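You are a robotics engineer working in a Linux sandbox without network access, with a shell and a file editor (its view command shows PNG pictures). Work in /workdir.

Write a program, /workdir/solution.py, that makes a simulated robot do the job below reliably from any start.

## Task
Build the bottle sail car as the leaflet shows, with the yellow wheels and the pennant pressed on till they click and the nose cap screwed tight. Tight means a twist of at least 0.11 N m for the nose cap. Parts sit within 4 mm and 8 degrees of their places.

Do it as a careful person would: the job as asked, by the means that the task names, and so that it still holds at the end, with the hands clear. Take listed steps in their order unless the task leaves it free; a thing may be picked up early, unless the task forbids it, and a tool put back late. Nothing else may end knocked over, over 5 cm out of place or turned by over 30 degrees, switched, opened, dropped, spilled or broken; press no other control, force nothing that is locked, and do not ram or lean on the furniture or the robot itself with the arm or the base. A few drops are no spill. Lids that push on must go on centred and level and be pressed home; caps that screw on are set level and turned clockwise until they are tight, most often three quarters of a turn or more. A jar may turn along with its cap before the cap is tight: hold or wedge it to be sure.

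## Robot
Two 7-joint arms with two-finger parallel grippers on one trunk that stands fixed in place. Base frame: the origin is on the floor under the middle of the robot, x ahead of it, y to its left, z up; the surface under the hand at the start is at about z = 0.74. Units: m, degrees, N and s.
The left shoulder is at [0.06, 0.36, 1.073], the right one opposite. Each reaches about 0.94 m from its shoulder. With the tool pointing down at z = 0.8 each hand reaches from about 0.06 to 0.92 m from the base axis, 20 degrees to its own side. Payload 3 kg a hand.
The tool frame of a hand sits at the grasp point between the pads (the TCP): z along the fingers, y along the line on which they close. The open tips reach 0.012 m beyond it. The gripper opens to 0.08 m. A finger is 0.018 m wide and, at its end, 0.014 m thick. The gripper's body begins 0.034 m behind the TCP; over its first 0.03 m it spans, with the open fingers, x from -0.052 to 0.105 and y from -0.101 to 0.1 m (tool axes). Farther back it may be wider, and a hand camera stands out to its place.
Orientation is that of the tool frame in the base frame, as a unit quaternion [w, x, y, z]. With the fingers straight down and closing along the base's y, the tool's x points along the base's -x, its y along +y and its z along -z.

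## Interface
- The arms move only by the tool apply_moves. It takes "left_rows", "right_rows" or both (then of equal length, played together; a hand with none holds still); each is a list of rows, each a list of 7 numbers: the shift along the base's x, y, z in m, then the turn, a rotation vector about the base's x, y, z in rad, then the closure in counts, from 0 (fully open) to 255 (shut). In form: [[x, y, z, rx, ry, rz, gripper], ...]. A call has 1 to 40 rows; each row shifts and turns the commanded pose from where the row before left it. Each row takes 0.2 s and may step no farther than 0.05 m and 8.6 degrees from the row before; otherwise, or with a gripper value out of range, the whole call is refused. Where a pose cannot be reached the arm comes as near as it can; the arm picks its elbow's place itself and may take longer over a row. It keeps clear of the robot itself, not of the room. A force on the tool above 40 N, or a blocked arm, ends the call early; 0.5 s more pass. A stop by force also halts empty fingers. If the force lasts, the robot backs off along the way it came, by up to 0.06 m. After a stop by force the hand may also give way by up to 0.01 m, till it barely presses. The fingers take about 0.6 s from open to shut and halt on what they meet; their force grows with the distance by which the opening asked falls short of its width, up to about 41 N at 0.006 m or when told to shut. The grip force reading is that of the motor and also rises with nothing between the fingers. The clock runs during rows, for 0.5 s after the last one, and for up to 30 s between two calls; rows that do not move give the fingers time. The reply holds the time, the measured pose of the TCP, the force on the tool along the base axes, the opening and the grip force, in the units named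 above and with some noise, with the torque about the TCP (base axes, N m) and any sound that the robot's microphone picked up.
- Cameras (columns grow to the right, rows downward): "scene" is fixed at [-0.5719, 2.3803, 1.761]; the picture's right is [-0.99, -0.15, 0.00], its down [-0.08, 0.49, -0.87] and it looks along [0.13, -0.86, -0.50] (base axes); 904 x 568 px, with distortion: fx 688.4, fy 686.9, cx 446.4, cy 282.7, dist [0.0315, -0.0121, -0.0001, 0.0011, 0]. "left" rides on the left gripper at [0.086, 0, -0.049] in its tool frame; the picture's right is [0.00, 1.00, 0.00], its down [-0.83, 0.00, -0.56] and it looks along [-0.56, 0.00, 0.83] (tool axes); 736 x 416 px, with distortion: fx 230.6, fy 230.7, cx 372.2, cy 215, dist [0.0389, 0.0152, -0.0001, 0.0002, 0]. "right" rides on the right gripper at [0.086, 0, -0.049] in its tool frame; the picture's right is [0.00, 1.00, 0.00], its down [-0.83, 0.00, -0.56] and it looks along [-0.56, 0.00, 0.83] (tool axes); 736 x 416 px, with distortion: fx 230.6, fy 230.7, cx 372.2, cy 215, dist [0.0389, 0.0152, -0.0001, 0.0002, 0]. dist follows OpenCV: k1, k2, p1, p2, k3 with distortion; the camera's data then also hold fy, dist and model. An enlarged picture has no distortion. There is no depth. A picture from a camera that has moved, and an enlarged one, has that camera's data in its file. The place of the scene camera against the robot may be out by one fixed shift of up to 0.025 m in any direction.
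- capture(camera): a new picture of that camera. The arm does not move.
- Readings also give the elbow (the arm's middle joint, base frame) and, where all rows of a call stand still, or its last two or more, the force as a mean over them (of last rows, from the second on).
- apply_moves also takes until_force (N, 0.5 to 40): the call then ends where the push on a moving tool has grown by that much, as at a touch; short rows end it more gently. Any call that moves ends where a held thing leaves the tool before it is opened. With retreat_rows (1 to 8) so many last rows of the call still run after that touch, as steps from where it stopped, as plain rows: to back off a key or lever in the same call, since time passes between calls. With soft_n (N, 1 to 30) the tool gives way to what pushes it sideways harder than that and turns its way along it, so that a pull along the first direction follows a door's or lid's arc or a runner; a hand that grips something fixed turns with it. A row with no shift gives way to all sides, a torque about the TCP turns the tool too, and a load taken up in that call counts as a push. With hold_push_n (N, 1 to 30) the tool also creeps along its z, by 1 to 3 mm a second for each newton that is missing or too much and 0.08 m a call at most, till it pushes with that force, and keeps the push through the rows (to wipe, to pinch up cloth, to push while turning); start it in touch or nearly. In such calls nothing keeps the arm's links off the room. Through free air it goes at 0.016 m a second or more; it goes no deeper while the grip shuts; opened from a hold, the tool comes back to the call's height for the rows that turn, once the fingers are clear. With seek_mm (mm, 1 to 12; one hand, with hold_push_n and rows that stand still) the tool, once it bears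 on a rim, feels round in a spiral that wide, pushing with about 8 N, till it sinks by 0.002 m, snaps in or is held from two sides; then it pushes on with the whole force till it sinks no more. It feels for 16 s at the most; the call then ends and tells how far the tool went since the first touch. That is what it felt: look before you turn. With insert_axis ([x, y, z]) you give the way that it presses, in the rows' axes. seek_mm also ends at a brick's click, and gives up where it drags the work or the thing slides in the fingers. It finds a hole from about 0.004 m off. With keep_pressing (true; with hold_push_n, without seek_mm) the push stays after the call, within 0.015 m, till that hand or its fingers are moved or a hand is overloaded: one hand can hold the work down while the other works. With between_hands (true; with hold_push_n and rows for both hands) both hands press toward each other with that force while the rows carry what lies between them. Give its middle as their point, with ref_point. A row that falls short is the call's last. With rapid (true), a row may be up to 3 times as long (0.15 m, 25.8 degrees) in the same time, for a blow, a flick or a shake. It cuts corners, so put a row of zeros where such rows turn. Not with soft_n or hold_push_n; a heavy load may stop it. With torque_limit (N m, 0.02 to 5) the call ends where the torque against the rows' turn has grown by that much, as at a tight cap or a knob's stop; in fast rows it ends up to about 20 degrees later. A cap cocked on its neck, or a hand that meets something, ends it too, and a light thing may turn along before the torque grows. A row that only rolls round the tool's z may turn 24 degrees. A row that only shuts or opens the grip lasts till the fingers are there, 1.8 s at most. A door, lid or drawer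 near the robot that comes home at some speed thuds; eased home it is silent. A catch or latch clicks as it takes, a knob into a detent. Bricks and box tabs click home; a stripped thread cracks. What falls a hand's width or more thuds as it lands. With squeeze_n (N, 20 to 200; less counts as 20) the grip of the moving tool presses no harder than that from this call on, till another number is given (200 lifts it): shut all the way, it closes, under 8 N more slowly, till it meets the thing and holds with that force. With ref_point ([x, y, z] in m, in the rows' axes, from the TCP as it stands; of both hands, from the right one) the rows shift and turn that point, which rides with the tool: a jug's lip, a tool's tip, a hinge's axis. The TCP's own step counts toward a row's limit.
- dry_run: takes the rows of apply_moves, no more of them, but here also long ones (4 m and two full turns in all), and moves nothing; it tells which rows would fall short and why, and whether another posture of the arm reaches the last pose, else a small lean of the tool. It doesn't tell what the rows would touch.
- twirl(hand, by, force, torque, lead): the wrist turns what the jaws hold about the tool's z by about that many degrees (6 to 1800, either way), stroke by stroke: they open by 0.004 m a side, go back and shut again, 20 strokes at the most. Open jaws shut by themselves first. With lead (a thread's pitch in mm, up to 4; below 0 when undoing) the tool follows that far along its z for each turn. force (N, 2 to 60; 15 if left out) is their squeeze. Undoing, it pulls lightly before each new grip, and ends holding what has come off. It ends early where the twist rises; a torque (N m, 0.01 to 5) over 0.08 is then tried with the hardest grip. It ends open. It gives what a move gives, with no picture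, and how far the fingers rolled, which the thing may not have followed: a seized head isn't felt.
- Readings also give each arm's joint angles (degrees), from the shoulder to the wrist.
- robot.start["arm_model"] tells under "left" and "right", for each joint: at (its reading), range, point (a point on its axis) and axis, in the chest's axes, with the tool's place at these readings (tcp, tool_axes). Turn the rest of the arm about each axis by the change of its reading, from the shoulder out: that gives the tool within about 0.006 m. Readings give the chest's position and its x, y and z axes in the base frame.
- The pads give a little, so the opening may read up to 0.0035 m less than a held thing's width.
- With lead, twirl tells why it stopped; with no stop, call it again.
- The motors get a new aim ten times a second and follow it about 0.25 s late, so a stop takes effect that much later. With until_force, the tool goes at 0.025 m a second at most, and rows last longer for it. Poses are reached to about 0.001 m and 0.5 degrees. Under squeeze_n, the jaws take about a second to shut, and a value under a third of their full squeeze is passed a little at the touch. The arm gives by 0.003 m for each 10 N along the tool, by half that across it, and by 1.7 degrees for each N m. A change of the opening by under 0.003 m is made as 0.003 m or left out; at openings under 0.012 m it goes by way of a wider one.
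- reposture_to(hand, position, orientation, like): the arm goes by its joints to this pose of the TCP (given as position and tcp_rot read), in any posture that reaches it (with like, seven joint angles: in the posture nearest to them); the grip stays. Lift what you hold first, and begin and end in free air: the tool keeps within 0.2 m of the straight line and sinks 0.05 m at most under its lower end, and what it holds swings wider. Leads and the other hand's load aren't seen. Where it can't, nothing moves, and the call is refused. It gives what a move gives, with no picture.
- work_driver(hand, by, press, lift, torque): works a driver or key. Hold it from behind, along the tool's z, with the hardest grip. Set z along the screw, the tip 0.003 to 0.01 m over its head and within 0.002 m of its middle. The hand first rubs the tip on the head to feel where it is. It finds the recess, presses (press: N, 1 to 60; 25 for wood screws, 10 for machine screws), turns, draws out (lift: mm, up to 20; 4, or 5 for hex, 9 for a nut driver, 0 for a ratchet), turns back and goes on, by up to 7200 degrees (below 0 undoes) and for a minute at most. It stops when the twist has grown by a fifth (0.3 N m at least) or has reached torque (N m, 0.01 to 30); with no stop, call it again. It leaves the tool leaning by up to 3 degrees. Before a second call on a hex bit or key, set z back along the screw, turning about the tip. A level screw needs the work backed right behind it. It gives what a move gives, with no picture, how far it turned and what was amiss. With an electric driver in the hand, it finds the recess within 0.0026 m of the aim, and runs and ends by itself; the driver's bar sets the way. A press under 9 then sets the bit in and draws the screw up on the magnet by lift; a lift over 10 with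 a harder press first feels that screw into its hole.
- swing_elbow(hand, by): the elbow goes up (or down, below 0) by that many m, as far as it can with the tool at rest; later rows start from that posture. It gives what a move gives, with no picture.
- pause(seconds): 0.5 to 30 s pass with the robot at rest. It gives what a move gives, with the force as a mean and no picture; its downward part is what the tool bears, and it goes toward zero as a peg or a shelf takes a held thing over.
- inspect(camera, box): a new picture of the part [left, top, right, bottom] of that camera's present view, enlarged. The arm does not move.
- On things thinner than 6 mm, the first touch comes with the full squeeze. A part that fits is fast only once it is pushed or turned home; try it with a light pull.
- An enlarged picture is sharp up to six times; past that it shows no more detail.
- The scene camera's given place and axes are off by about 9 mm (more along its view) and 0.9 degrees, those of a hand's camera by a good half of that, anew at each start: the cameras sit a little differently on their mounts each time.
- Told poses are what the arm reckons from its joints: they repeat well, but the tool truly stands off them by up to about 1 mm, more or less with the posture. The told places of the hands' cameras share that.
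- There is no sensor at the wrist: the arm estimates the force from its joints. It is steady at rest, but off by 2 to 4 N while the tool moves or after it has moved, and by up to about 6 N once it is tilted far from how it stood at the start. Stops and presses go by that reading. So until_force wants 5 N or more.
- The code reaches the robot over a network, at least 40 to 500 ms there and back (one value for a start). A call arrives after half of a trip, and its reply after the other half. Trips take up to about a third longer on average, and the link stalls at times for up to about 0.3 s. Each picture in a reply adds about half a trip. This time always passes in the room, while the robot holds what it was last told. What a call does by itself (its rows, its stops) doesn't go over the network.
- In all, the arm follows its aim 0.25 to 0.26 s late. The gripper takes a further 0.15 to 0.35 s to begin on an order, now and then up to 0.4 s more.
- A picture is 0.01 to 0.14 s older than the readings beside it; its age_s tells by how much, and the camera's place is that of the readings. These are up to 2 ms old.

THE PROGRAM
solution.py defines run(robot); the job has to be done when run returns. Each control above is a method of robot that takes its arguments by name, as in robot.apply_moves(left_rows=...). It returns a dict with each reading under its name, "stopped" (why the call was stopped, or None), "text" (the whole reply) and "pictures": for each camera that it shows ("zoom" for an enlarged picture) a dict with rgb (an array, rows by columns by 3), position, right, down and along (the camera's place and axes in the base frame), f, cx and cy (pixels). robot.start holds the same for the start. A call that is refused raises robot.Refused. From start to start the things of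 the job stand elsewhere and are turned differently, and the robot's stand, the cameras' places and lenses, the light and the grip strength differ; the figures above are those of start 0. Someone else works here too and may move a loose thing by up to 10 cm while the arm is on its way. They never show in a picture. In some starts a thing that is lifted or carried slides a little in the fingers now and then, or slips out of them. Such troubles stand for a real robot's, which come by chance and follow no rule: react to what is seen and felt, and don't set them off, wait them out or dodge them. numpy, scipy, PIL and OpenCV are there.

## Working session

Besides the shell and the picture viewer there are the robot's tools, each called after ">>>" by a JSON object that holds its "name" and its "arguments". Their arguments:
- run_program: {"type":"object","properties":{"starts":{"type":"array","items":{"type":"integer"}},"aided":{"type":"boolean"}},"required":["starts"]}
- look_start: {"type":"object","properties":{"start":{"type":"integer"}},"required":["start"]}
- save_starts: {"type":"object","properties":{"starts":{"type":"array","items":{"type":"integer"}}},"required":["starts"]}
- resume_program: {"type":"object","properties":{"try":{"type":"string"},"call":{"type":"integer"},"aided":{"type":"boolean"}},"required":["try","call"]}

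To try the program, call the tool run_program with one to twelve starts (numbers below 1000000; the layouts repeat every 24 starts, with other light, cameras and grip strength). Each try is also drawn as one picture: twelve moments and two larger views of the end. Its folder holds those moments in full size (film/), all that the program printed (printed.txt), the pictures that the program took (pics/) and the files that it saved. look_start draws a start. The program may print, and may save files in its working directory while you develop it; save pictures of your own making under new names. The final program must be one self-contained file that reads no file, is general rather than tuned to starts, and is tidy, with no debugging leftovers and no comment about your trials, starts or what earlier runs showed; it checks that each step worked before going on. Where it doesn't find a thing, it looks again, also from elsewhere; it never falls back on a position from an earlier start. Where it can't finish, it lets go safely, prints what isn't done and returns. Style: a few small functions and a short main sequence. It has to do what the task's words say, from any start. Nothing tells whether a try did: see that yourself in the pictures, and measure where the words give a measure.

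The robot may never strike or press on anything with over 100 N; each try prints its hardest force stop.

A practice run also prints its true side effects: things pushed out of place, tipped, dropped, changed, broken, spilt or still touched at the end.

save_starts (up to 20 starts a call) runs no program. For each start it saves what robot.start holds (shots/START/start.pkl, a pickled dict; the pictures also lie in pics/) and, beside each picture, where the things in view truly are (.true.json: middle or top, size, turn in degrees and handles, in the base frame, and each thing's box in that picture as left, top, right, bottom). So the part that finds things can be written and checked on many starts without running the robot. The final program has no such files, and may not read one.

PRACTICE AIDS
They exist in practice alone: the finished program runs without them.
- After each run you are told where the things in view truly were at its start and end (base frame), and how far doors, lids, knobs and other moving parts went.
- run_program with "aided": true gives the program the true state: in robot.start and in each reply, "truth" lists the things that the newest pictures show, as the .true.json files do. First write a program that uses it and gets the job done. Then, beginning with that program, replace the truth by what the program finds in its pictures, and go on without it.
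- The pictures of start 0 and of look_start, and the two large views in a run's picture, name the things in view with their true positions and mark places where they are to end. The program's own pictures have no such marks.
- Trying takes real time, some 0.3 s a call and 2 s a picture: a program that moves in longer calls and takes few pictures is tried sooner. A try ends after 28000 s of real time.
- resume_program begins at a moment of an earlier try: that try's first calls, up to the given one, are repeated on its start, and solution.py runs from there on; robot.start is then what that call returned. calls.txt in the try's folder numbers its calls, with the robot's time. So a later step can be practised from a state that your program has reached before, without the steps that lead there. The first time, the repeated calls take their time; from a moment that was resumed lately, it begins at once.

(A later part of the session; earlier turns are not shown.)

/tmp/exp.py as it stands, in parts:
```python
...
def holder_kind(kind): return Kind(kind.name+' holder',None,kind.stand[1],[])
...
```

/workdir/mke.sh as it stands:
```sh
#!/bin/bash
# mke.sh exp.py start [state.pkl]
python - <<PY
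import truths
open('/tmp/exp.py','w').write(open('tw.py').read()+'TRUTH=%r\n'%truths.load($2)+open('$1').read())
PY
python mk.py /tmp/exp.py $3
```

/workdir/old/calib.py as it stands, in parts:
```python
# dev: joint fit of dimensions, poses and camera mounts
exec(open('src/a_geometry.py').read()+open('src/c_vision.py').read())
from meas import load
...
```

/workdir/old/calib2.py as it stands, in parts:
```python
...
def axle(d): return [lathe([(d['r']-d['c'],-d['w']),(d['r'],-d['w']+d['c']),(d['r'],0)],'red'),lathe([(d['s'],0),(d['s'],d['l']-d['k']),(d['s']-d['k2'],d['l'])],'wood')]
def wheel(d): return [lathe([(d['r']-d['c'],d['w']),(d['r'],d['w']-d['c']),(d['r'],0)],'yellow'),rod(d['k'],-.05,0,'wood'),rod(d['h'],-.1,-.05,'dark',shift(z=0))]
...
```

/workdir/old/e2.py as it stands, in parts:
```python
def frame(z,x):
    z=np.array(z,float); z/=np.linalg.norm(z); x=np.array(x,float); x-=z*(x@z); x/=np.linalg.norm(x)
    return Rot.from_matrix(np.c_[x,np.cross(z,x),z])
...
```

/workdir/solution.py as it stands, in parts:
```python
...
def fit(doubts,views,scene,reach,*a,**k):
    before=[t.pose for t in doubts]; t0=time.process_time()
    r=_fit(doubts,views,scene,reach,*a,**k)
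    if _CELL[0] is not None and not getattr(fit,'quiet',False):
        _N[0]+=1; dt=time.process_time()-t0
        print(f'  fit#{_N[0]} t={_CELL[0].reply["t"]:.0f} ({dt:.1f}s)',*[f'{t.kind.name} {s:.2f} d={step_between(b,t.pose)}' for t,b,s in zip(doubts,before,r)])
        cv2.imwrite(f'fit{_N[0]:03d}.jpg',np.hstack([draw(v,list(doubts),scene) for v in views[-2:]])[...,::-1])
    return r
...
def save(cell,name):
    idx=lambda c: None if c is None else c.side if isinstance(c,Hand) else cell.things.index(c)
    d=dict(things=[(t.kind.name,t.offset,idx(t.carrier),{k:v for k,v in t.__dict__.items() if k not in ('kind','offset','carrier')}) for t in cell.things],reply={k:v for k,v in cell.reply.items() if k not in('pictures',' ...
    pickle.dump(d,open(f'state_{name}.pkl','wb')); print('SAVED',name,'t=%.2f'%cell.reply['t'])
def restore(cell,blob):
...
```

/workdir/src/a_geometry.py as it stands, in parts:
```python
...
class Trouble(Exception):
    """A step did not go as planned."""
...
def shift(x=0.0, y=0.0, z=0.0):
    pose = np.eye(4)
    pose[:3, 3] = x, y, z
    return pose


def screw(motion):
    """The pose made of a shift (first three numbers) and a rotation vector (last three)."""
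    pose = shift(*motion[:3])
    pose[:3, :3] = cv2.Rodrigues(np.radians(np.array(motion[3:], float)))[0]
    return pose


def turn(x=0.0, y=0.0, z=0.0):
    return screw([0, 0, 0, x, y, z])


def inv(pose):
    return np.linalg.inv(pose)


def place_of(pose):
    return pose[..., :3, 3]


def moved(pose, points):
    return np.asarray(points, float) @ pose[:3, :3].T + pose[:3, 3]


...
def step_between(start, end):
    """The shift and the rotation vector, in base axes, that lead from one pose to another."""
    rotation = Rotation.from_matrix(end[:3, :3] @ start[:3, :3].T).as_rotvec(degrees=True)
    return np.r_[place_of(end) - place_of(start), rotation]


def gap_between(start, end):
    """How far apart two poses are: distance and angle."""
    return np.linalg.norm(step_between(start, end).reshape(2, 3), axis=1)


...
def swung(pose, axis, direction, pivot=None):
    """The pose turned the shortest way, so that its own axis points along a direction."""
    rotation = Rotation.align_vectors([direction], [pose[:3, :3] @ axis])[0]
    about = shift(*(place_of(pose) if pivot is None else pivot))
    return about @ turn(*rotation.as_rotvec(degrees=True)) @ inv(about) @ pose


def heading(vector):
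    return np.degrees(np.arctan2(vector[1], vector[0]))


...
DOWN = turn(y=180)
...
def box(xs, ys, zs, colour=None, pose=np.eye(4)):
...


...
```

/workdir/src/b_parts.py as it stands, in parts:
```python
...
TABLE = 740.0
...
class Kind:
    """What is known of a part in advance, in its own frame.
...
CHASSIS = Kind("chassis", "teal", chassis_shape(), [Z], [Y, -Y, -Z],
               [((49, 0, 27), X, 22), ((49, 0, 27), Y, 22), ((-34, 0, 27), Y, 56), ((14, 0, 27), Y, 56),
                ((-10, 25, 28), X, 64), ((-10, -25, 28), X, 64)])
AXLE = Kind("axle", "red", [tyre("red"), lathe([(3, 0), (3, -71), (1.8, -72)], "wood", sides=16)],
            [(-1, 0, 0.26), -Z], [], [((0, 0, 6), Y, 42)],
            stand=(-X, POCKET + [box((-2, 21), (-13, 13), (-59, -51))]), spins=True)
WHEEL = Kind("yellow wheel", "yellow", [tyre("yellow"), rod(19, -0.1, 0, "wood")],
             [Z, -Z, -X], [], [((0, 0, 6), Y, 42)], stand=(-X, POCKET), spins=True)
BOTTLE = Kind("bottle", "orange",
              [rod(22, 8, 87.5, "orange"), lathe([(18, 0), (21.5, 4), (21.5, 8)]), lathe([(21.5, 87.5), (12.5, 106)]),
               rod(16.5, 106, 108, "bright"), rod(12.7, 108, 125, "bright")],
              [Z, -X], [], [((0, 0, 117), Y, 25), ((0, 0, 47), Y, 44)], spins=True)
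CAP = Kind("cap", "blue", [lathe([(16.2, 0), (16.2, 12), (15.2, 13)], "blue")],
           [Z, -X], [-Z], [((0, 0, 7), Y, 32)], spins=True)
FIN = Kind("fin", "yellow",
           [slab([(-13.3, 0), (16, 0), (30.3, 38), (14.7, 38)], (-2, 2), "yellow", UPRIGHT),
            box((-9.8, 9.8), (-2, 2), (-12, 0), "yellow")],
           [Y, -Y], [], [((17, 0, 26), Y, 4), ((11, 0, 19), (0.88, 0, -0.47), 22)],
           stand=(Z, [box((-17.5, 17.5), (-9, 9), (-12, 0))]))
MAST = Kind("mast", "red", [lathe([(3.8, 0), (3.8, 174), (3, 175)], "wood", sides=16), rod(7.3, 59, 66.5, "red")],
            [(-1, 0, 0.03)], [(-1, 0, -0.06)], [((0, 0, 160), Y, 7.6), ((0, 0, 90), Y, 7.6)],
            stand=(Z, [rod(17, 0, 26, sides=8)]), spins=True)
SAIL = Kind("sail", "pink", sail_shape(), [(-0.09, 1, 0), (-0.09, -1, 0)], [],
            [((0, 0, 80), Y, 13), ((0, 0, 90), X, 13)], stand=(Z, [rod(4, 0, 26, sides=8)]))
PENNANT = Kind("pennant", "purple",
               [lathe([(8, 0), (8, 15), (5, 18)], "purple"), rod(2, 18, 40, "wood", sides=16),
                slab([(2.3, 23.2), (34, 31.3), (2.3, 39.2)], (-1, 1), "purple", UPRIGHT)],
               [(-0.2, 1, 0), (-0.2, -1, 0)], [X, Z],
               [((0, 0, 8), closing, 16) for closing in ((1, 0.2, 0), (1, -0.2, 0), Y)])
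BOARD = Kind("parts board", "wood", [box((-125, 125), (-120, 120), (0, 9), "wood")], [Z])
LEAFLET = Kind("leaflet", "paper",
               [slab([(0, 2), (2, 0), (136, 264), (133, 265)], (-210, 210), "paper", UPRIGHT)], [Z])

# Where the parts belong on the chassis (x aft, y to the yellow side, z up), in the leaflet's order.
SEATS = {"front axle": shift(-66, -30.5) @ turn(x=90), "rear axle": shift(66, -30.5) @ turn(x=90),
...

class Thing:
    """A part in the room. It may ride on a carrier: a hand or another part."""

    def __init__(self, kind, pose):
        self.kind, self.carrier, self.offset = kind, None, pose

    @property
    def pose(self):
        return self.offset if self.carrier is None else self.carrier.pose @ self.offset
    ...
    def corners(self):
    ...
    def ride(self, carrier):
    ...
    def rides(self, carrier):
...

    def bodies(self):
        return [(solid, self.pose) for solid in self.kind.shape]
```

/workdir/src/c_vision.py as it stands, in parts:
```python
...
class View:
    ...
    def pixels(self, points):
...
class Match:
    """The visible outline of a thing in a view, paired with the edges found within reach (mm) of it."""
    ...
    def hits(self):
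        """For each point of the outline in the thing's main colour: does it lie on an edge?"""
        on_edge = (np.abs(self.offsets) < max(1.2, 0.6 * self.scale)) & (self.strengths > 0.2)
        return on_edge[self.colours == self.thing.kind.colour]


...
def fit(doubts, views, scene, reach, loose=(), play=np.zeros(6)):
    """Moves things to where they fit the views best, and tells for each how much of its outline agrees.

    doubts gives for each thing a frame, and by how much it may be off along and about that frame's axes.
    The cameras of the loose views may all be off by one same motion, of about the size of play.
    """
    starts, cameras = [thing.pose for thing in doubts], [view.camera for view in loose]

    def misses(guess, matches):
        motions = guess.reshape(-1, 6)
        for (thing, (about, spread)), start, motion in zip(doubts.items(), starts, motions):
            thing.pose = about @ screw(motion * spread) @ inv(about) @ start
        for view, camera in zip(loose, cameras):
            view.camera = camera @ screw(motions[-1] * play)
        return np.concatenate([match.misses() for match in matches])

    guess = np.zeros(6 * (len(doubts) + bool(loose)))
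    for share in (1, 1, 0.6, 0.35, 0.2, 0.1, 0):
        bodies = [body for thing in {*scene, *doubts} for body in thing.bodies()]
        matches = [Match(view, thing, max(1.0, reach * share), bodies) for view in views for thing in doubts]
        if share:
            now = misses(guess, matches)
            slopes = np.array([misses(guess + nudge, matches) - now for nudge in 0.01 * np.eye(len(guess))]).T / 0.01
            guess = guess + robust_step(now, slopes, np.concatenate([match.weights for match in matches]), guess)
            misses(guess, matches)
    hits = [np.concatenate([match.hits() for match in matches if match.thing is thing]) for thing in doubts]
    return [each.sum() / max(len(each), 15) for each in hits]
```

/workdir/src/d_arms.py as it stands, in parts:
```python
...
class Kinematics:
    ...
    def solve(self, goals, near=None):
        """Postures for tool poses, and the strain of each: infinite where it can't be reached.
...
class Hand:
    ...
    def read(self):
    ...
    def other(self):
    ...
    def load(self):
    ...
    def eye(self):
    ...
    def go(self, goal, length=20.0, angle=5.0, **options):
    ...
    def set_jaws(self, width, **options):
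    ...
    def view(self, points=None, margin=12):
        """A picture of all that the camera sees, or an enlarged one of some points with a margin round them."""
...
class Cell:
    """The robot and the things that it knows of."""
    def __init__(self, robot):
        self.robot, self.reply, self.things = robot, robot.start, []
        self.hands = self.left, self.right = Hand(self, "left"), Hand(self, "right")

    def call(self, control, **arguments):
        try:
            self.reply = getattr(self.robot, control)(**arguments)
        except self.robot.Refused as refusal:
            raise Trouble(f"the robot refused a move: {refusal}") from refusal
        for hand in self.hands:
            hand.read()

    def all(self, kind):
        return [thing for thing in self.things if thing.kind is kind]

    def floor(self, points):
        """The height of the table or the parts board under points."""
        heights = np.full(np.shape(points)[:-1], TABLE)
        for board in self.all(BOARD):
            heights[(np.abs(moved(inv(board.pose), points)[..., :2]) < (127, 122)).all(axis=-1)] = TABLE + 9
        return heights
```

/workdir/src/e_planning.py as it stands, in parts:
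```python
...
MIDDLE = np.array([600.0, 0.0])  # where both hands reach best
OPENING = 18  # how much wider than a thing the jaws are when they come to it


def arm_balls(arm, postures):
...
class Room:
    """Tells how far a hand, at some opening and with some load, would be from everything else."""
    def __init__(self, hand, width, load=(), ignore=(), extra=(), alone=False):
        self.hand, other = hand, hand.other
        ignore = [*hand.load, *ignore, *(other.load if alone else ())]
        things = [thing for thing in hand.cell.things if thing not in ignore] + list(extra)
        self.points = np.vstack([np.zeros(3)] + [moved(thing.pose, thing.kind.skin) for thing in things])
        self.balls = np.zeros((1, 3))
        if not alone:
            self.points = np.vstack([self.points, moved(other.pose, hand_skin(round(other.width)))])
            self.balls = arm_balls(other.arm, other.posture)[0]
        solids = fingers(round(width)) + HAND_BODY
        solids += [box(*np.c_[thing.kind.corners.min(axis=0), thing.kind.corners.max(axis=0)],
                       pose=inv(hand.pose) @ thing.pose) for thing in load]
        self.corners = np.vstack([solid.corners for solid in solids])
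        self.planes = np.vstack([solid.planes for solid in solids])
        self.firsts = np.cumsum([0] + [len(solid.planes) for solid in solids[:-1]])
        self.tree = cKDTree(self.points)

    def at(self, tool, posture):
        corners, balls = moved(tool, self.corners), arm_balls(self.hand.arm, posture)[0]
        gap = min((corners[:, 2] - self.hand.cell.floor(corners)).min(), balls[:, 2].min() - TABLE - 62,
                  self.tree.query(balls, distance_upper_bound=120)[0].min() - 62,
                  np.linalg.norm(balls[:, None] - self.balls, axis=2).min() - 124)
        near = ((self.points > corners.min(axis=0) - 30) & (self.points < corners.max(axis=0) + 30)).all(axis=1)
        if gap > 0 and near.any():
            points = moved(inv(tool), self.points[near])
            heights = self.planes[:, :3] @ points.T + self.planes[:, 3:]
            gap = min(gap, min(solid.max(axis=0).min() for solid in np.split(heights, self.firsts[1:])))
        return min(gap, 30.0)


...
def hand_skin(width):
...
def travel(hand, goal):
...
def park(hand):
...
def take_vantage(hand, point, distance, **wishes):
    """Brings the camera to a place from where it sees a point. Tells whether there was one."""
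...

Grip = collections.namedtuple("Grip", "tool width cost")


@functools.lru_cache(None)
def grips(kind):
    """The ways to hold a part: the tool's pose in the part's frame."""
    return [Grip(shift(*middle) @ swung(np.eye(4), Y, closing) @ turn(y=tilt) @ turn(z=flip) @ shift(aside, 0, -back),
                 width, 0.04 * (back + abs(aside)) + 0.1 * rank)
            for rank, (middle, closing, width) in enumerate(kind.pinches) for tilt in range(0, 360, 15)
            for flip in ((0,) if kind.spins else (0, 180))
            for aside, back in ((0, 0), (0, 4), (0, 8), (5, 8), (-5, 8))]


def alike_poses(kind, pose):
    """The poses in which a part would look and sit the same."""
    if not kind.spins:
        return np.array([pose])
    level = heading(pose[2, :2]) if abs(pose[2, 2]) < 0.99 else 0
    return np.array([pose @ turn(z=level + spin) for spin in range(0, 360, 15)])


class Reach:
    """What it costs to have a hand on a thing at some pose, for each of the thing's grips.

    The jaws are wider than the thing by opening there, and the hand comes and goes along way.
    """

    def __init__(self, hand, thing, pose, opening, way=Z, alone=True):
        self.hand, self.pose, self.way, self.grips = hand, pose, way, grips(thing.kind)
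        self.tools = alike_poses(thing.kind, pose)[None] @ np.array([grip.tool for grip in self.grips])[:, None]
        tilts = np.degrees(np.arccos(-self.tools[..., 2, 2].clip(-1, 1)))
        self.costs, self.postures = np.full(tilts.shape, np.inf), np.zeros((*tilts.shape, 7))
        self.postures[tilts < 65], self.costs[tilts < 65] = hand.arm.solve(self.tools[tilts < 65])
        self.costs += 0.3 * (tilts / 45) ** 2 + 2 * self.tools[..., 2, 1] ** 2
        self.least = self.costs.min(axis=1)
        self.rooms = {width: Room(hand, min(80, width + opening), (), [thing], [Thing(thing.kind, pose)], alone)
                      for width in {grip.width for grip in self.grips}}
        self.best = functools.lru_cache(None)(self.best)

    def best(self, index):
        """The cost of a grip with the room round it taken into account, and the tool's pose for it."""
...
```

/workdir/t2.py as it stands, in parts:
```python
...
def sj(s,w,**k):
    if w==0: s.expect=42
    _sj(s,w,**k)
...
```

```bash
cd /workdir
python - <<'EOF'
import re
s=open('src/b_parts.py').read()
a=s.index('# Where the parts belong on the chassis'); b=s.index('class Thing:')
s=s[:a]+'''

def pointing(place, towards, tilt, camera_over=True):
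    """A tool pose that leans out of the vertical towards a heading."""
    return shift(*place) @ turn(z=towards) @ turn(y=-tilt) @ DOWN @ turn(z=180 * camera_over)


# A seat is where a part belongs: its pose on a base part, and how far it slides to get there. The tool that
# brings it and the one that holds the base are given in the chassis' frame: x aft, y to the yellow side, z up.
Seat = collections.namedtuple("Seat", "kind base pose stroke side tool hold", defaults=(None, None, None))
BY_POSTS = pointing((-10, 30, 33), -90, 40)
SEATS = {
    **{f"{end} axle": Seat(AXLE, "chassis", shift(x, -30.5) @ turn(x=90), 72,
                           "left", pointing((x, -42, 5), 90, 35), BY_POSTS)
       for end, x in (("front", -66), ("rear", 66))},
    **{f"{end} wheel": Seat(WHEEL, f"{end} axle", shift(z=-62) @ turn(x=180), 10,
                            "right", pointing((x, 44, 4), -90, 55), pointing((x, -44, 4), 90, 55))
       for end, x in (("rear", 66), ("front", -66))},
    "bottle": Seat(BOTTLE, "chassis", shift(37, 0, 32) @ turn(y=-90), 26),
    "cap": Seat(CAP, "bottle", shift(z=114), 11,
                "left", pointing((-92, 0, 36), 0, 55), pointing((-9, 0, 35), 180, 25, False)),
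    "fin": Seat(FIN, "chassis", shift(83.5, 0, 22), 12),
    "mast": Seat(MAST, "chassis", shift(49, 0, 10), 26),
    "sail": Seat(SAIL, "mast", shift(z=66.5), 108.5),
    "pennant": Seat(PENNANT, "mast", shift(z=162), 13)}


'''+s[b:]
open('src/b_parts.py','w').write(s)

s=open('src/c_vision.py').read()
s=s.replace('''    starts, cameras = [thing.pose for thing in doubts], [view.camera for view in loose]
''','''    starts = [(thing.offset, thing.offset @ inv(thing.pose) @ about, spread) for thing, (about, spread) in doubts.items()]
    cameras = [view.camera for view in loose]
''').replace('''        for (thing, (about, spread)), start, motion in zip(doubts.items(), starts, motions):
            thing.pose = about @ screw(motion * spread) @ inv(about) @ start
''','''        for thing, (offset, about, spread), motion in zip(doubts, starts, motions):
            thing.offset = about @ screw(motion * spread) @ inv(about) @ offset
''')
open('src/c_vision.py','w').write(s)

s=open('src/d_arms.py').read()
s=s.replace('''        self.robot, self.reply, self.things = robot, robot.start, []
''','''        self.robot, self.reply = robot, robot.start
        self.things, self.built, self.sounds = [], {}, []
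        self.table, self.table_half = np.eye(4), 2000.0
''').replace('''        for hand in self.hands:
            hand.read()

''','''        for hand in self.hands:
            hand.read()

    @property
    def car(self):
        return self.built["chassis"]

    def seat_pose(self, seat):
        return self.built[seat.base].pose @ seat.pose

''')
s+='''
    def inset(self, points):
        """How far points lie within the table's near edge, and within its ends."""
        local = moved(inv(self.table), points)
        return local[..., 0], self.table_half - np.abs(local[..., 1])
'''
open('src/d_arms.py','w').write(s)
EOF
sed -n 1,40p runs/010_start1/calls.txt | head -3; python - <<'EOF'
import pickle
d=pickle.load(open('/workdir/shots/1/start.pkl','rb')); print(d.keys()); print(d['text'][:600] if 'text' in d else '')
EOF
```

```text
1 2.2 s apply_moves
2 5.7 s apply_moves
3 6.0 s inspect
dict_keys(['stopped', 'text', 't', 'left_position', 'left_tcp_rot', 'left_ft_force', 'left_torque', 'left_width', 'left_grasp_force', 'left_joint angles', 'left_elbow', 'right_position', 'right_tcp_rot', 'right_ft_force', 'right_torque', 'right_width', 'right_grasp_force', 'right_joint angles', 'right_elbow', 'chest position', 'chest axes', 'pictures', 'arm_model'])
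t: 0.0
left_position: [0.6498, 0.1944, 0.9953]
left_tcp_rot: [0.0, -0.001, 1.0, 0.0]
left_ft_force: [0.0, 0.0, 0.0]
left_torque: [0.0, 0.0, 0.0]
left_width: 0.08
left_grasp_force: 0.0
left_joint angles: [11.4, 15.4, 4.6, 109.8, -1.5, 54.9, 16.7]
left_elbow: [0.219, 0.321, 1.3561]
right_position: [0.4956, -0.2945, 1.0122]
right_tcp_rot: [0.0, 0.0, 1.0, 0.0]
right_ft_force: [0.0, 0.0, 0.0]
right_torque: [0.0, 0.0, 0.0]
right_width: 0.08
right_grasp_force: 0.0
right_joint angles: [4.0, -14.1, 4.5, 143.5, 1.4, 50.5, 7.5]
right_elbow: [0.0631, -0.3531, 1.3999]
chest position: [0.0001, -0.0001, 1.07
```

```bash
cd /workdir && python - <<'EOF'
s=open('src/b_parts.py').read()
s=s.replace('''LEAFLET = Kind(''','''BOARD.skin = BOARD.skin[(np.abs(BOARD.skin[:, :2]) > (124, 119)).any(axis=1)]  # its top counts as floor
LEAFLET = Kind(''')
s=s.replace('''           [Z, -X], [-Z], [((0, 0, 7), Y, 32)], spins=True)''','''           [Z, -X], [-Z], [((0, 0, 7), Y, 32), ((0, 0, 11), Y, 32)], spins=True)''')
s=s.replace('''[(-0.2, 1, 0), (-0.2, -1, 0)], [X, Z],''','''[(-0.2, 1, 0), (-0.2, -1, 0), Z], [X],''')
s=s.replace('''    def bodies(self):''','''    @property
    def skin(self):
        return moved(self.pose, self.kind.skin)

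    def bodies(self):''')
open('src/b_parts.py','w').write(s)

s=open('src/c_vision.py').read()
s=s.replace('''        """For each point of the outline in the thing's main colour: does it lie on an edge?"""
        on_edge = (np.abs(self.offsets) < max(1.2, 0.6 * self.scale)) & (self.strengths > 0.2)
        return on_edge[self.colours == self.thing.kind.colour]
''','''        """For each point of the outline, in the thing's main colour if that shows: does it lie on an edge?"""
        on_edge = (np.abs(self.offsets) < max(1.2, 0.6 * self.scale)) & (self.strengths > 0.2)
        main = self.colours == self.thing.kind.colour
        return on_edge[main] if main.sum() >= 12 else on_edge
''')
open('src/c_vision.py','w').write(s)

s=open('src/e_planning.py').read()
s=s.replace("[moved(thing.pose, thing.kind.skin) for thing in things])","[thing.skin for thing in things])")
s=s.replace('''        gap = min((corners[:, 2] - self.hand.cell.floor(corners)).min(), balls[:, 2].min() - TABLE - 62,
''','''        cell = self.hand.cell
        gap = min((corners[:, 2] - cell.floor(corners)).min(), balls[:, 2].min() - TABLE - 62,
                  cell.inset(corners)[1].min() - 10, cell.inset(balls)[1].min() - 72,
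''')
a=s.index('Grip = collections')
s=s[:a]+'''Grip = collections.namedtuple("Grip", "tool width cost")
Plan = collections.namedtuple("Plan", "cost hand width start end pose", defaults=(None,) * 5)


@functools.lru_cache(None)
def grips(kind):
    """The ways to hold a part: the tool's pose in the part's frame."""
    return [Grip(shift(*middle) @ swung(np.eye(4), Y, closing) @ turn(y=tilt) @ turn(z=flip) @ shift(aside, 0, -back),
                 width, 0.04 * (back + abs(aside)) + 0.1 * rank)
            for rank, (middle, closing, width) in enumerate(kind.pinches) for tilt in range(0, 360, 10)
            for flip in ((0,) if kind.spins else (0, 180))
            for aside, back in ((0, 0), (0, 4), (0, 8), (5, 8), (-5, 8))]


def alike_poses(kind, pose):
    """The poses in which a part would look and sit the same."""
    if not kind.spins:
        return np.array([pose])
    level = heading(pose[2, :2]) if abs(pose[2, 2]) < 0.99 else 0
    return np.array([pose @ turn(z=level + spin) for spin in range(0, 360, 15)])


class Reach:
    """What it costs to have a hand on a thing at some pose, for each of the thing's grips.

    There the jaws are wider than the thing by opening, and the tool is near the pose like, if that is given.
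    """

    def __init__(self, hand, thing, pose, opening=OPENING, like=None):
        self.hand, self.pose, self.grips = hand, pose, grips(thing.kind)
        self.tools = alike_poses(thing.kind, pose)[None] @ np.array([grip.tool for grip in self.grips])[:, None]
        tilts = np.degrees(np.arccos(-self.tools[..., 2, 2].clip(-1, 1)))
        usable = tilts < 65
        if like is not None:
            usable &= np.linalg.norm(place_of(self.tools) - place_of(like), axis=2) < 12
            usable &= (self.tools[..., :3, :3] * like[:3, :3]).sum(axis=(2, 3)) > 1 + 2 * np.cos(np.radians(12))
        self.costs, self.postures = np.full(tilts.shape, np.inf), np.zeros((*tilts.shape, 7))
        if usable.any():
            self.postures[usable], self.costs[usable] = hand.arm.solve(self.tools[usable])
        self.costs += 0.3 * (tilts / 45) ** 2 + 2 * self.tools[..., 2, 1] ** 2
        self.least = self.costs.min(axis=1)
        self.room = functools.lru_cache(None)(lambda width: Room(
            hand, min(80, width + opening), ignore=[thing], extra=[Thing(thing.kind, pose)], alone=True))
        self.best = functools.lru_cache(None)(self.best)

    def best(self, index):
        """The cost of a grip with the room round it taken into account, and the tool's pose for it."""
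        best, room = (np.inf, None), self.room(self.grips[index].width)
        for spin in np.argsort(self.costs[index]):
            cost, tool, posture = self.costs[index, spin], self.tools[index, spin], self.postures[index, spin]
            if cost >= best[0]:
                break
            gap = room.at(tool, posture)
            cost += 0.15 * max(0, 3 - gap)
            if gap > 0.8 and cost < best[0] and all(room.at(shift(z=z) @ tool, posture) > 0.8 for z in (20, 45)):
                best = cost, tool
        return best


def plan_grip(start, end):
    """The cheapest grip that serves at both reaches."""
    own = np.array([grip.cost for grip in start.grips])
    bounds, best = own + start.least + end.least, Plan(np.inf)
    for index in np.argsort(bounds):
        if bounds[index] >= best.cost:
            break
        if start.best(index)[0] < np.inf:
            (first, pick), (second, place) = start.best(index), end.best(index)
            if own[index] + first + second < best.cost:
                best = Plan(own[index] + first + second, start.hand, start.grips[index].width, pick, place, end.pose)
    return best


def cheapest(plans):
    return min(plans, key=lambda plan: plan.cost, default=Plan(np.inf))


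def group_points(cell, thing):
    """Points on a thing and on all that rides on it, in its own frame."""
    group = [thing] + [other for other in cell.things if other.rides(thing)]
    return moved(inv(thing.pose), np.vstack([np.r_[each.corners, each.skin] for each in group]))


def settled(cell, thing, pose):
    """The pose that a thing takes, with all that rides on it, when it is set on the table like this."""
    points = group_points(cell, thing)
    if len(points) > len(thing.kind.corners) + len(thing.kind.skin):
        planes = ConvexHull(points).equations
        depths = -(planes[:, :3] @ thing.kind.middle + planes[:, 3]) / (planes[:, :3] @ -pose[2, :3]).clip(min=1e-6)
        pose = swung(pose, planes[depths.argmin(), :3], -Z)
    return shift(z=cell.floor(moved(pose, thing.kind.middle)) - moved(pose, points)[:, 2].min()) @ pose


def footing(cell, feet, others):
    """How much room there is round footprints (the last axis but one) before other points or the table's rim."""
    feet = np.concatenate([feet[..., :2], 0 * feet[..., :1]], axis=-1)
    gaps = cKDTree(others * (1, 1, 0)).query(feet, distance_upper_bound=150)[0]
    return np.min([gaps, *cell.inset(feet)], axis=0).min(axis=-1)


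def free_spot(cell, thing, up, yaw, near=MIDDLE, keep_out=np.zeros((0, 3))):
    """Where a thing can rest, turned so, with room round it: a cost and the pose."""
    pose = turn(z=yaw) @ swung(np.eye(4), up, Z) @ shift(*-thing.kind.middle)
    points = moved(pose, group_points(cell, thing))
    foot, height = np.unique((points[:, :2] / 12).round(), axis=0) * 12, np.ptp(points[:, 2])
    others = np.vstack([other.skin for other in cell.things if other is not thing and not other.rides(thing)]
                       + [keep_out[keep_out[:, 2] < TABLE + height + 40]])
    places = np.array(list(itertools.product(range(440, 840, 15), range(-600, 700, 15))), float)
    places = places[np.linalg.norm(places - near, axis=1) < 450]
    gaps, wanted = footing(cell, places[:, None] + foot, others), 45 + height / 2
    costs = np.linalg.norm(places - near, axis=1) / 250 + 1.5 * (1 - gaps / wanted).clip(0)
    costs[gaps < 14] = np.inf
    return costs.min(), settled(cell, thing, shift(*places[costs.argmin()]) @ pose)


def stops_for(cell, thing, ups, **wishes):
    """Free spots for a thing, in each way that it can rest and be turned, the best first."""
    stops = [free_spot(cell, thing, up, yaw, **wishes) for up in ups
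             for yaw in ((0,) if thing.kind.spins and abs(up[2]) == 1 else range(0, 360, 30))]
    return sorted(stops, key=lambda stop: stop[0])


def plan_regrip(cell, thing, starts, ends):
    """Where to set a thing down on the way, so that it can be taken anew with a grip that suits one of the ends."""
    best = Plan(np.inf)
    for cost, pose in stops_for(cell, thing, thing.kind.stops):
        if cost >= best.cost:
            break
        there = functools.lru_cache(None)(lambda hand: Reach(hand, thing, pose))
        cost += cheapest(plan_grip(there(end.hand), end) for end in ends).cost
        if cost < best.cost:
            plan = cheapest(plan_grip(start, there(start.hand)) for start in starts)
            best = cheapest([best, plan._replace(cost=plan.cost + cost)])
    return best


def work_tools(cell, seats):
    """The hands' poses at the car while some seats are filled, in the chassis' frame."""
    tools = []
    for seat in seats:
        hand = getattr(cell, seat.side)
        pose = seat.pose if seat.base == "chassis" else SEATS[seat.base].pose @ seat.pose
        motions = [np.eye(4), shift(z=seat.stroke + 15)]
        if seat.kind is CAP:
            motions += [turn(z=STROKE / 2), turn(z=-STROKE / 2)]
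        tools += [(hand, pose @ motion @ inv(pose) @ seat.tool) for motion in motions] + [(hand.other, seat.hold)]
    return tools


def plan_work_place(cell, seats, yaw):
    """Where the car is to stand while some seats are filled, the room taken up there, and the loose parts in it."""
    tools, car = work_tools(cell, seats), [thing for thing in cell.things if thing.rides(cell.car)] + [cell.car]
    loose = [thing for thing in cell.things if thing.kind in (BOTTLE, CAP, PENNANT) and thing not in car]
    fixed = np.vstack([thing.skin for thing in cell.things if thing not in loose + car])
    body = box((-100, 100), (-44, 44), (-21, 36)).skin(12)
    poses = np.array([shift(x, y, TABLE + 21) @ turn(z=yaw + extra) for x in range(500, 820, 15)
                      for y in range(-160, 200, 15) for extra in range(-30, 31, 15)] + [cell.car.pose])
    gaps = footing(cell, np.array([moved(pose, body[body[:, 2] < -20]) for pose in poses]), fixed)
    usable = (gaps > 10) & (cell.floor(place_of(poses)) == TABLE)
    poses, costs = poses[usable], (1 - gaps[usable] / 40).clip(0)
    solved = [hand.arm.solve(poses @ tool) for hand, tool in tools]
    costs += 2 * np.mean([strains for _, strains in solved], axis=0)
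    rooms = {hand: Room(hand, 60, ignore=loose + car, alone=True) for hand in cell.hands}
    area = np.vstack([body] + [moved(tool, hand_skin(50)) for _, tool in tools])
    tree, best = cKDTree(area), (np.inf, None, None)
    for i in np.argsort(costs):
        if costs[i] >= best[0]:
            break
        gap = min(rooms[hand].at(poses[i] @ tool, postures[i]) for (hand, tool), (postures, _) in zip(tools, solved))
        in_way = [thing for thing in loose
                  if tree.query(moved(inv(poses[i]), thing.skin[::5]))[0].min() < 12 + thing.kind.radius / 2]
        cost = costs[i] + 0.6 * len(in_way) + (np.inf if gap < 2 else max(0, 1 - gap / 8))
        best = min(best, (cost, poses[i], in_way), key=lambda place: place[0])
    if best[1] is None:
        raise Trouble("there is no place to work on the car")
    return best[1], moved(best[1], area), best[2]
'''
s=s.replace('''OPENING = 18  # how much wider than a thing the jaws are when they come to it
''','''OPENING = 18  # how much wider than a thing the jaws are when they come to it
STROKE = 40  # how far the cap can be turned at a time above the deck
''')
open('src/e_planning.py','w').write(s)
EOF
cat > src/f_handling.py <<'EOF'


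# ---------------------------------------------------------------- measuring

def doubt(thing, reach):
    """A frame, and how far a thing may be off along and about its axes."""
    if thing.carrier is None:
        return shift(*thing.middle), np.array([8, 8, 3, 4, 4, 10]) * reach / 6
    if isinstance(thing.carrier, Hand):
        return thing.carrier.pose, np.array([4, 1.5, 4, 3, 6, 3]) * reach / 6
    return thing.pose, np.array(PLAY.get(thing.kind, [0.3, 0.3, 1, 0.5, 0.5, 1]))


PLAY = {AXLE: [0.25, 0.25, 3, 0.3, 0.3, 0], BOTTLE: [0.5, 0.5, 2, 0.5, 0.5, 0], MAST: [0.2, 0.2, 0.5, 1, 1, 0]}


def measure(hands, things, reach=6, points=None):
    """Fits things to a new picture from each of the hands. The first of them has to be found."""
    views = [hand.view(things[0].corners if points is None else points) for hand in hands]
    scores = fit({thing: doubt(thing, reach) for thing in things}, views, hands[0].cell.things, reach,
                 views[1:], np.repeat([1.5, 0.2], 3))
    if scores[0] < 0.4:
        raise Trouble(f"the {things[0].kind.name} is not where it was")
    return scores


def calibrate(hand, thing):
    """Finds how the camera sits on the hand, from several views of a thing that stays put."""
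    views = []
    for distance in (320, 300, 280, 170, 150):
        if take_vantage(hand, thing.middle, distance, avoid=[place_of(view.camera) for view in views], targets=[thing]):
            views.append(hand.view(thing.corners))
    for reach in (12, 3):
        score, = fit({thing: doubt(thing, 8)}, views, hand.cell.things, reach, views, np.repeat([4, 0.5], 3))
    hand.mount = inv(views[0].told) @ views[0].camera
    return score


def misfit(thing, pose):
    """How far a thing is from a pose: distance and angle, leaving aside any spin that doesn't show."""
    return gap_between(thing.pose, spun_like(thing.kind, pose, thing.pose))


def spun_like(kind, pose, model):
    """A pose that is as good as the given one and turned as nearly as can be like the model."""
    if not kind.spins:
        return pose
    turned = swung(model, Z, pose[:3, 2])
    return shift(*place_of(pose) - place_of(turned)) @ turned


def tool_for(thing, pose, near):
    """The tool's pose, near a given one, that brings a held thing into a pose."""
    return spun_like(thing.kind, pose, near @ thing.offset) @ inv(thing.offset)


# ---------------------------------------------------------------- handling

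def family(thing):
    """A thing and the parts that it rides on."""
    return [thing] + (family(thing.carrier) if isinstance(thing.carrier, Thing) else [])


def grasp(plan, thing):
    """Shuts the jaws on a thing. Tells False if a close look shows that the plan has to be made anew."""
    hand, expected = plan.hand, thing.pose
    hand.set_jaws(min(80, plan.width + OPENING))
    travel(hand, shift(z=45) @ plan.start)
    measure([hand], family(thing))
    if max(misfit(thing, expected) / (4, 4)) > 1:
        return False
    tool = spun_like(thing.kind, thing.pose, expected) @ inv(expected) @ plan.start
    hand.go(shift(z=15) @ tool)
    if hand.go(tool, 4, until_force=8) and gap_between(hand.pose, tool)[0] > 3:
        raise Trouble(f"the fingers met something at the {thing.kind.name}")
    hand.set_jaws(0, squeeze_n=200)
    if abs(hand.width + 1 - plan.width) > 4:
        raise Trouble(f"the jaws missed the {thing.kind.name}")
    return True


def lift(hand, thing):
    thing.ride(hand)
    if hand.go(shift(z=40) @ hand.pose, 8):
        raise Trouble(f"the {thing.kind.name} did not come up")
    measure([hand], [thing])


def let_go(hand, opening=12):
    """Opens the jaws and draws the hand up."""
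    for thing in hand.load:
        if thing.carrier is hand:
            thing.ride(None)
    hand.set_jaws(min(80, hand.width + opening))
    hand.go(shift(z=40) @ hand.pose, 10)


def put(plan, thing):
    """Sets a held thing down."""
    hand = plan.hand
    travel(hand, shift(z=30) @ tool_for(thing, plan.pose, plan.end))
    measure([hand], [thing])
    tool = tool_for(thing, plan.pose, hand.pose)
    hand.go(shift(z=5) @ tool, 10)
    hand.go(shift(z=-0.5) @ tool, 2, until_force=7)
    let_go(hand)
    measure([hand], [thing])


def free_hands(cell):
    return [hand for hand in cell.hands if not hand.load]


def fetch(cell, thing, wanted):
    """Gets a thing into a hand with a grip that suits one of the wanted reaches, by way of the table if need be."""
    for _ in range(6):
        starts, ends = {hand: Reach(hand, thing, thing.pose) for hand in free_hands(cell)}, wanted()
        direct = cheapest(plan_grip(starts[end.hand], end) for end in ends)
        plan = direct if direct.cost < np.inf else plan_regrip(cell, thing, starts.values(), ends)
        if plan.cost == np.inf:
            break
        if not plan.hand.other.load:
            park(plan.hand.other)
        if grasp(plan, thing):
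            lift(plan.hand, thing)
            if plan is direct:
                return plan
            put(plan, thing)
    raise Trouble(f"no grip on the {thing.kind.name} serves")


def move(cell, thing, pose):
    put(fetch(cell, thing, lambda: [Reach(hand, thing, pose) for hand in free_hands(cell)]), thing)


def make_room(cell, names, yaw):
    """Chooses where the car is to stand for some steps and clears that place. Returns the car's pose there."""
    pose, area, in_way = plan_work_place(cell, [SEATS[name] for name in names], yaw)
    for thing in in_way:
        near = (thing.middle[:2] + (MIDDLE[0], np.copysign(450, thing.middle[1] - pose[1, 3]))) / 2
        move(cell, thing, stops_for(cell, thing, [thing.pose[2, :3]], near=near, keep_out=area)[0][1])
    return pose


def hold(hand, thing, like):
    """Takes hold of a part of the car with a tool pose given in the chassis' frame."""
    for _ in range(3):
        reach = Reach(hand, thing, thing.pose, like=hand.cell.car.pose @ like)
        plan = plan_grip(reach, reach)
        if plan.cost < np.inf and grasp(plan, thing):
            return
    raise Trouble(f"the {thing.kind.name} can't be held")
EOF
cat > dev.py <<'EOF'


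# ======== dev only
import pickle, base64, time, os
np.set_printoptions(precision=1, suppress=True, linewidth=200)
_N=[0]; _CELL=[None]; _LOG=[None]
def log(*a):
    if _LOG[0] is None: _LOG[0]=open('log.txt' if 'Fake' not in globals() else '/tmp/log.txt','w')
    print('%6.1f'%(_CELL[0].reply['t'] if _CELL[0] else 0),*a,file=_LOG[0],flush=True)
def six(T): return step_between(np.eye(4),T)
def draw(view,things,scene):
    im=(np.clip(view.rgb,0,1)**0.85*255).astype(np.uint8).copy()
    bodies=[b for t in {*scene,*things} for b in t.bodies()]
    for t in things:
        m=Match(view,t,1.0,bodies)
        for p,o,s in zip(view.pixels(moved(t.pose,m.points)),m.offsets,m.strengths):
            ok=abs(o)<max(1.2,0.6*m.scale)
            cv2.circle(im,tuple((p*16).round().astype(int)),16,(0,255,0) if ok and s>0.2 else (255,255,0) if ok else (255,0,0),-1,cv2.LINE_AA,4)
    return im[::-1,::-1]
_fit=fit
def fit(doubts,views,scene,reach,*a,**k):
    before=[t.pose for t in doubts]; t0=time.process_time()
    r=_fit(doubts,views,scene,reach,*a,**k)
    if _CELL[0] is not None and not getattr(fit,'quiet',False):
        _N[0]+=1; dt=time.process_time()-t0
        log(f'  fit#{_N[0]} ({dt:.1f}s)',*[f'{t.kind.name} {s:.2f} d={step_between(b,t.pose)}' for t,b,s in zip(doubts,before,r)])
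        cv2.imwrite(f'fit{_N[0]:03d}.jpg',np.hstack([draw(v,list(doubts),scene) for v in views[-2:]])[...,::-1])
    return r
_call=Cell.call; _init=Cell.__init__
def _i(self,robot): _init(self,robot); _CELL[0]=self; self.n=0
def _c(self,control,**a):
    _call(self,control,**a); r=self.reply
    extra={k:v for k,v in r.items() if k not in ('text','pictures','t','stopped','truth') and not k.startswith(('left','right','chest'))}
    opts={k:v for k,v in a.items() if not k.endswith('_rows')}
    if r['stopped'] or extra or opts:
        for h in self.hands:
            if h.side+'_rows' in a: log('    ',h.side[0],len(a[h.side+'_rows']),opts,place_of(h.pose),'w%.1f'%h.width,'F',h.force,'M',r[h.side+'_torque'],r['stopped'] or '',extra or '')
Cell.__init__=_i; Cell.call=_c
KINDS={k.name:k for k in list(globals().values()) if isinstance(k,Kind)}
def show(a):
    if isinstance(a,Thing): return a.kind.name
    if isinstance(a,Hand): return a.side
    if isinstance(a,Plan): return 'plan(inf)' if a.hand is None else f'plan({a.hand.side} c={a.cost:.2f} w={a.width} at {place_of(a.start).round()} z{a.start[:3,2]} x{a.start[:3,0]} -> {place_of(a.end).round()} z{a.end[:3,2]} x{a.end[:3,0]})'
    if isinstance(a,np.ndarray) and a.shape==(4,4): return f'pose{place_of(a).round()} h{heading(a[:3,0]):.0f}'
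    if isinstance(a,(str,int,float,bool)): return str(a)
    if isinstance(a,(list,tuple)) and not isinstance(a,Seat): return '['+' '.join(map(show,a))+']'
    return ''
def traced(name):
    f=globals()[name]
    def g(*a,**k):
        log(name,*[show(x) for x in a]); t=time.process_time()
        try: r=f(*a,**k)
        except Trouble as e: log(name,'TROUBLE',e); raise
        if name.startswith(('plan_','make_')): log('  ->',show(r),'(%.1fs)'%(time.process_time()-t))
        return r
    globals()[name]=g
for _n in 'grasp put let_go fetch hold plan_regrip plan_work_place insert press screw_on calibrate survey recover'.split():
    if _n in globals(): traced(_n)
def state(h,tag=''): log(tag,h.side,place_of(h.pose),'w%.1f'%h.width,'F',h.force,'M',h.cell.reply[h.side+'_torque'])
def save(cell,name):
    idx=lambda c: None if c is None else c.side if isinstance(c,Hand) else cell.things.index(c)
    d=dict(things=[(t.kind.name,t.offset,idx(t.carrier),{k:v for k,v in t.__dict__.items() if k not in ('kind','offset','carrier')}) for t in cell.things],reply={k:v for k,v in cell.reply.items() if k not in('pictures','text','arm_model','truth')},hands=[(h.closure,h.mount,h.gains) for h in cell.hands],built={k:idx(v) for k,v in cell.built.items()},table=(cell.table,cell.table_half))
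    if 'Fake' not in globals(): pickle.dump(d,open(f'state_{name}.pkl','wb'))
    log('SAVED',name,'t=%.2f'%cell.reply['t'])
def restore(cell,blob):
    d=pickle.loads(base64.b64decode(blob))
    cell.things=[Thing(KINDS[n] if n in KINDS else holder_kind(KINDS[n.replace(' holder','')]),o) for n,o,c,e in d['things']]
    for t,(n,o,c,e) in zip(cell.things,d['things']):
        t.carrier=None if c is None else getattr(cell,c) if isinstance(c,str) else cell.things[c]; t.__dict__.update(e)
    for h,(c,m,g) in zip(cell.hands,d['hands']): h.closure,h.mount,h.gains=c,m,g
    if 'built' in d: cell.built={k:cell.things[v] for k,v in d['built'].items()}; cell.table,cell.table_half=d['table']
EOF
cat > e9.py <<'EOF'
def run(robot):
    cell=Cell(robot); restore(cell,STATE); L,R=cell.hands
    cell.table,cell.table_half=shift(495,10),725
    car=cell.all(CHASSIS)[0]; A=cell.all(AXLE)
    cell.built={'chassis':car,'front axle':A[0],'rear axle':A[1]}
    for n in ('front axle','rear axle'): cell.built[n].offset=SEATS[n].pose
    pose=make_room(cell,['front axle','rear axle','rear wheel','front wheel'],180)
    park(L)
    rest=settled(cell,car,pose)
    put(Plan(0,R,64,R.pose,R.pose,rest),car); park(R); save(cell,'down')
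    seat=SEATS['rear wheel']; wheel=cell.all(WHEEL)[1]; axle=cell.built[seat.base]
    level=lambda: shift(z=TABLE+23-car.pose[2,3])@swung(car.pose,Z,Z,moved(car.pose,(0,-30.5,-21)))
    plan=fetch(cell,wheel,lambda:[Reach(R,wheel,level()@inv(car.pose)@cell.seat_pose(seat),10,level()@seat.tool)])
    park(R); save(cell,'wheel')
    hold(L,axle,seat.hold); goal=level(); car.ride(L)
    L.go(goal@inv(car.offset),3,2); measure([L],[axle,car]); state(L,'level')
    def tool(out):
        p=cell.seat_pose(seat); return tool_for(wheel,p@shift(z=out),plan.end)
    travel(R,tool(25))
    def look():
        p=cell.seat_pose(seat)
        measure([R,L],[wheel,axle,car],4,np.r_[wheel.corners,axle.corners]); log('   rel',six(inv(spun_like(WHEEL,cell.seat_pose(seat),wheel.pose))@wheel.pose))
    look(); R.go(tool(14),2); look(); save(cell,'lined')
EOF
sed -i "s/    if w==0: s.expect=42/    if w==0: s.expect=s.opened-OPENING-1 if s.opened<80 else 63\n    s.opened=w/" t2.py
./mke.sh e9.py 1 runs/010_start1/state_axles.pkl; python t2.py; cat /tmp/log.txt | cut -c1-250
```

```text
 277.2 plan_work_place  [   ] 180
 277.2   -> [pose[665.   5. 761.] h165  [bottle cap pennant]] (13.7s)
 277.2 fetch  bottle 
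 277.2 grasp plan(left c=0.00 w=25 at [547. 100. 857.] z[ 0. -0. -1.] x[-0.9  0.5 -0. ] -> [635. 555. 857.] z[ 0. -0. -1.] x[-1.   0.3 -0. ]) bottle
 284.8      l 4 {'until_force': 8} [547. 100. 857.] w43.0 F [-0.8 -0.5 -1.4] M [0.16, -0.05, -0.03]  
 285.8      l 1 {'squeeze_n': 200} [547. 100. 857.] w24.0 F [-0.8 -0.5 -1.4] M [0.16, -0.05, -0.03]  
 287.6 put plan(left c=0.00 w=25 at [547. 100. 857.] z[ 0. -0. -1.] x[-0.9  0.5 -0. ] -> [635. 555. 857.] z[ 0. -0. -1.] x[-1.   0.3 -0. ]) bottle
 294.8      l 3 {'until_force': 7} [635.  555.  856.5] w24.0 F [-0.8 -0.5 -1.4] M [0.16, -0.05, -0.03]  
 294.8 let_go left
 297.4 fetch  cap 
 297.4 grasp plan(left c=0.26 w=32 at [555.  21. 755.] z[-0. -0. -1.] x[ 0.9  0.5 -0. ] -> [545. 270. 755.] z[-0. -0. -1.] x[ 1.   0.3 -0. ]) cap
 306.8      l 4 {'until_force': 8} [555.  21. 755.] w49.9 F [-0.8 -0.5 -1.4] M [0.16, -0.05, -0.03]  
 307.8      l 1 {'squeeze_n': 200} [555.  21. 755.] w31.0 F [-0.8 -0.5 -1.4] M [0.16, -0.05, -0.03]  
 309.6 put plan(left c=0.26 w=32 at [555.  21. 755.] z[-0. -0. -1.] x[ 0.9  0.5 -0. ] -> [545. 270. 755.] z[-0. -0. -1.] x[ 1.   0.3 -0. ]) cap
 315.6      l 3 {'until_force': 7} [545.  270.  754.5] w31.0 F [-0.8 -0.5 -1.4] M [0.16, -0.05, -0.03]  
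 315.6 let_go left
 318.2 fetch  pennant 
 318.2 grasp plan(left c=1.25 w=16 at [ 528. -109.  757.] z[-0.1  0.5 -0.9] x[-0.2  0.8  0.5] -> [ 636. -262.  766.] z[ 0.5 -0.2 -0.9] x[ 0.8 -0.3  0.5]) pennant
 319.2 grasp TROUBLE the left hand has no clear way
 319.2 fetch TROUBLE the left hand has no clear wayTraceback (most recent call last):
  File "/workdir/t2.py", line 22, in <module>
    t=time.time(); run(r); print(time.time()-t)
                   ~~~^^^
  File "<string>", line 31, in run
  File "<string>", line 1112, in make_room
  File "<string>", line 1104, in move
  File "<string>", line 1175, in g
  File "<string>", line 1095, in fetch
  File "<string>", line 1175, in g
  File "<string>", line 1039, in grasp
  File "<string>", line 752, in travel
Trouble: the left hand has no clear way
```

```bash
cd /workdir && python - <<'EOF'
s=open('src/e_planning.py').read()
a=s.index('def plan_work_place')
s=s[:a]+'''def plan_work_place(cell, seats, yaw):
    """Where the car is to stand while some seats are filled, the room taken up there, and the loose parts in it."""
    tools, car = work_tools(cell, seats), [thing for thing in cell.things if thing.rides(cell.car)] + [cell.car]
    loose = [thing for thing in cell.things if thing.kind in (BOTTLE, CAP, PENNANT) and thing not in car]
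    body = box((-100, 100), (-44, 44), (-21, 36)).skin(12)
    area = np.vstack([body] + [moved(tool, hand_skin(50)) for _, tool in tools])
    poses = np.array([shift(x, y, TABLE + 21) @ turn(z=yaw + extra) for x in range(520, 800, 20)
                      for y in range(-160, 200, 20) for extra in range(-30, 31, 15)])
    gaps = footing(cell, np.array([moved(pose, body[body[:, 2] < -20]) for pose in poses]),
                   np.vstack([thing.skin for thing in cell.things if thing not in loose + car]))
    usable = (gaps > 10) & (cell.floor(place_of(poses)) == TABLE)
    poses, tree = poses[usable], cKDTree(area)
    solved = [hand.arm.solve(poses @ tool) for hand, tool in tools]
    in_way = [[thing for thing in loose if tree.query(moved(inv(pose), thing.corners[::3]), distance_upper_bound=40)[0]
               .min() < 5 + thing.kind.radius / 3] for pose in poses]
    costs = (1 - gaps[usable] / 30).clip(0) + 2 * np.mean([strains for _, strains in solved], axis=0)
    costs += 0.4 * np.array([len(things) for things in in_way])
    rooms = {hand: Room(hand, 60, ignore=loose + car, alone=True) for hand in cell.hands}
    best = np.inf, None
    for i in np.argsort(costs):
        if costs[i] >= best[0]:
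            break
        gap = min(rooms[hand].at(poses[i] @ tool, postures[i]) for (hand, tool), (postures, _) in zip(tools, solved))
        if gap > 2:
            best = min(best, (costs[i] + max(0, 1 - gap / 8), i))
    if best[1] is None:
        raise Trouble("there is no place to work on the car")
    return poses[best[1]], moved(poses[best[1]], area), in_way[best[1]]
'''
open('src/e_planning.py','w').write(s)
s=open('e9.py').read()
s=s.replace("    pose=make_room","    travel(R,shift(-60,-330,130)@R.pose)\n    pose=make_room")
open('e9.py','w').write(s)
EOF
./mke.sh e9.py 1 runs/010_start1/state_axles.pkl; python t2.py; grep -v '^ *[0-9.]*      ' /tmp/log.txt | cut -c1-250
```

```text
 281.2 plan_work_place  [   ] 180
 281.2   -> [pose[640.   0. 761.] h165  [bottle cap pennant]] (6.5s)
 281.2 fetch  bottle 
 281.2 grasp plan(left c=0.00 w=25 at [547. 100. 857.] z[ 0. -0. -1.] x[-0.9  0.5 -0. ] -> [635. 555. 857.] z[ 0. -0. -1.] x[-1.   0.3 -0. ]) bottle
 291.6 put plan(left c=0.00 w=25 at [547. 100. 857.] z[ 0. -0. -1.] x[-0.9  0.5 -0. ] -> [635. 555. 857.] z[ 0. -0. -1.] x[-1.   0.3 -0. ]) bottle
 298.8 let_go left
 301.4 fetch  cap 
 301.4 grasp plan(left c=0.26 w=32 at [555.  21. 755.] z[-0. -0. -1.] x[ 0.9  0.5 -0. ] -> [545. 270. 755.] z[-0. -0. -1.] x[ 1.   0.3 -0. ]) cap
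 314.0 put plan(left c=0.26 w=32 at [555.  21. 755.] z[-0. -0. -1.] x[ 0.9  0.5 -0. ] -> [545. 270. 755.] z[-0. -0. -1.] x[ 1.   0.3 -0. ]) cap
 320.0 let_go left
 322.6 fetch  pennant 
 322.6 plan_regrip  pennant  []
 322.6   -> plan(inf) (3.1s)
 322.6 fetch TROUBLE no grip on the pennant servesTraceback (most recent call last):
  File "/workdir/t2.py", line 22, in <module>
    t=time.time(); run(r); print(time.time()-t)
                   ~~~^^^
  File "<string>", line 32, in run
  File "<string>", line 1113, in make_room
  File "<string>", line 1105, in move
  File "<string>", line 1176, in g
  File "<string>", line 1101, in fetch
Trouble: no grip on the pennant serves
```

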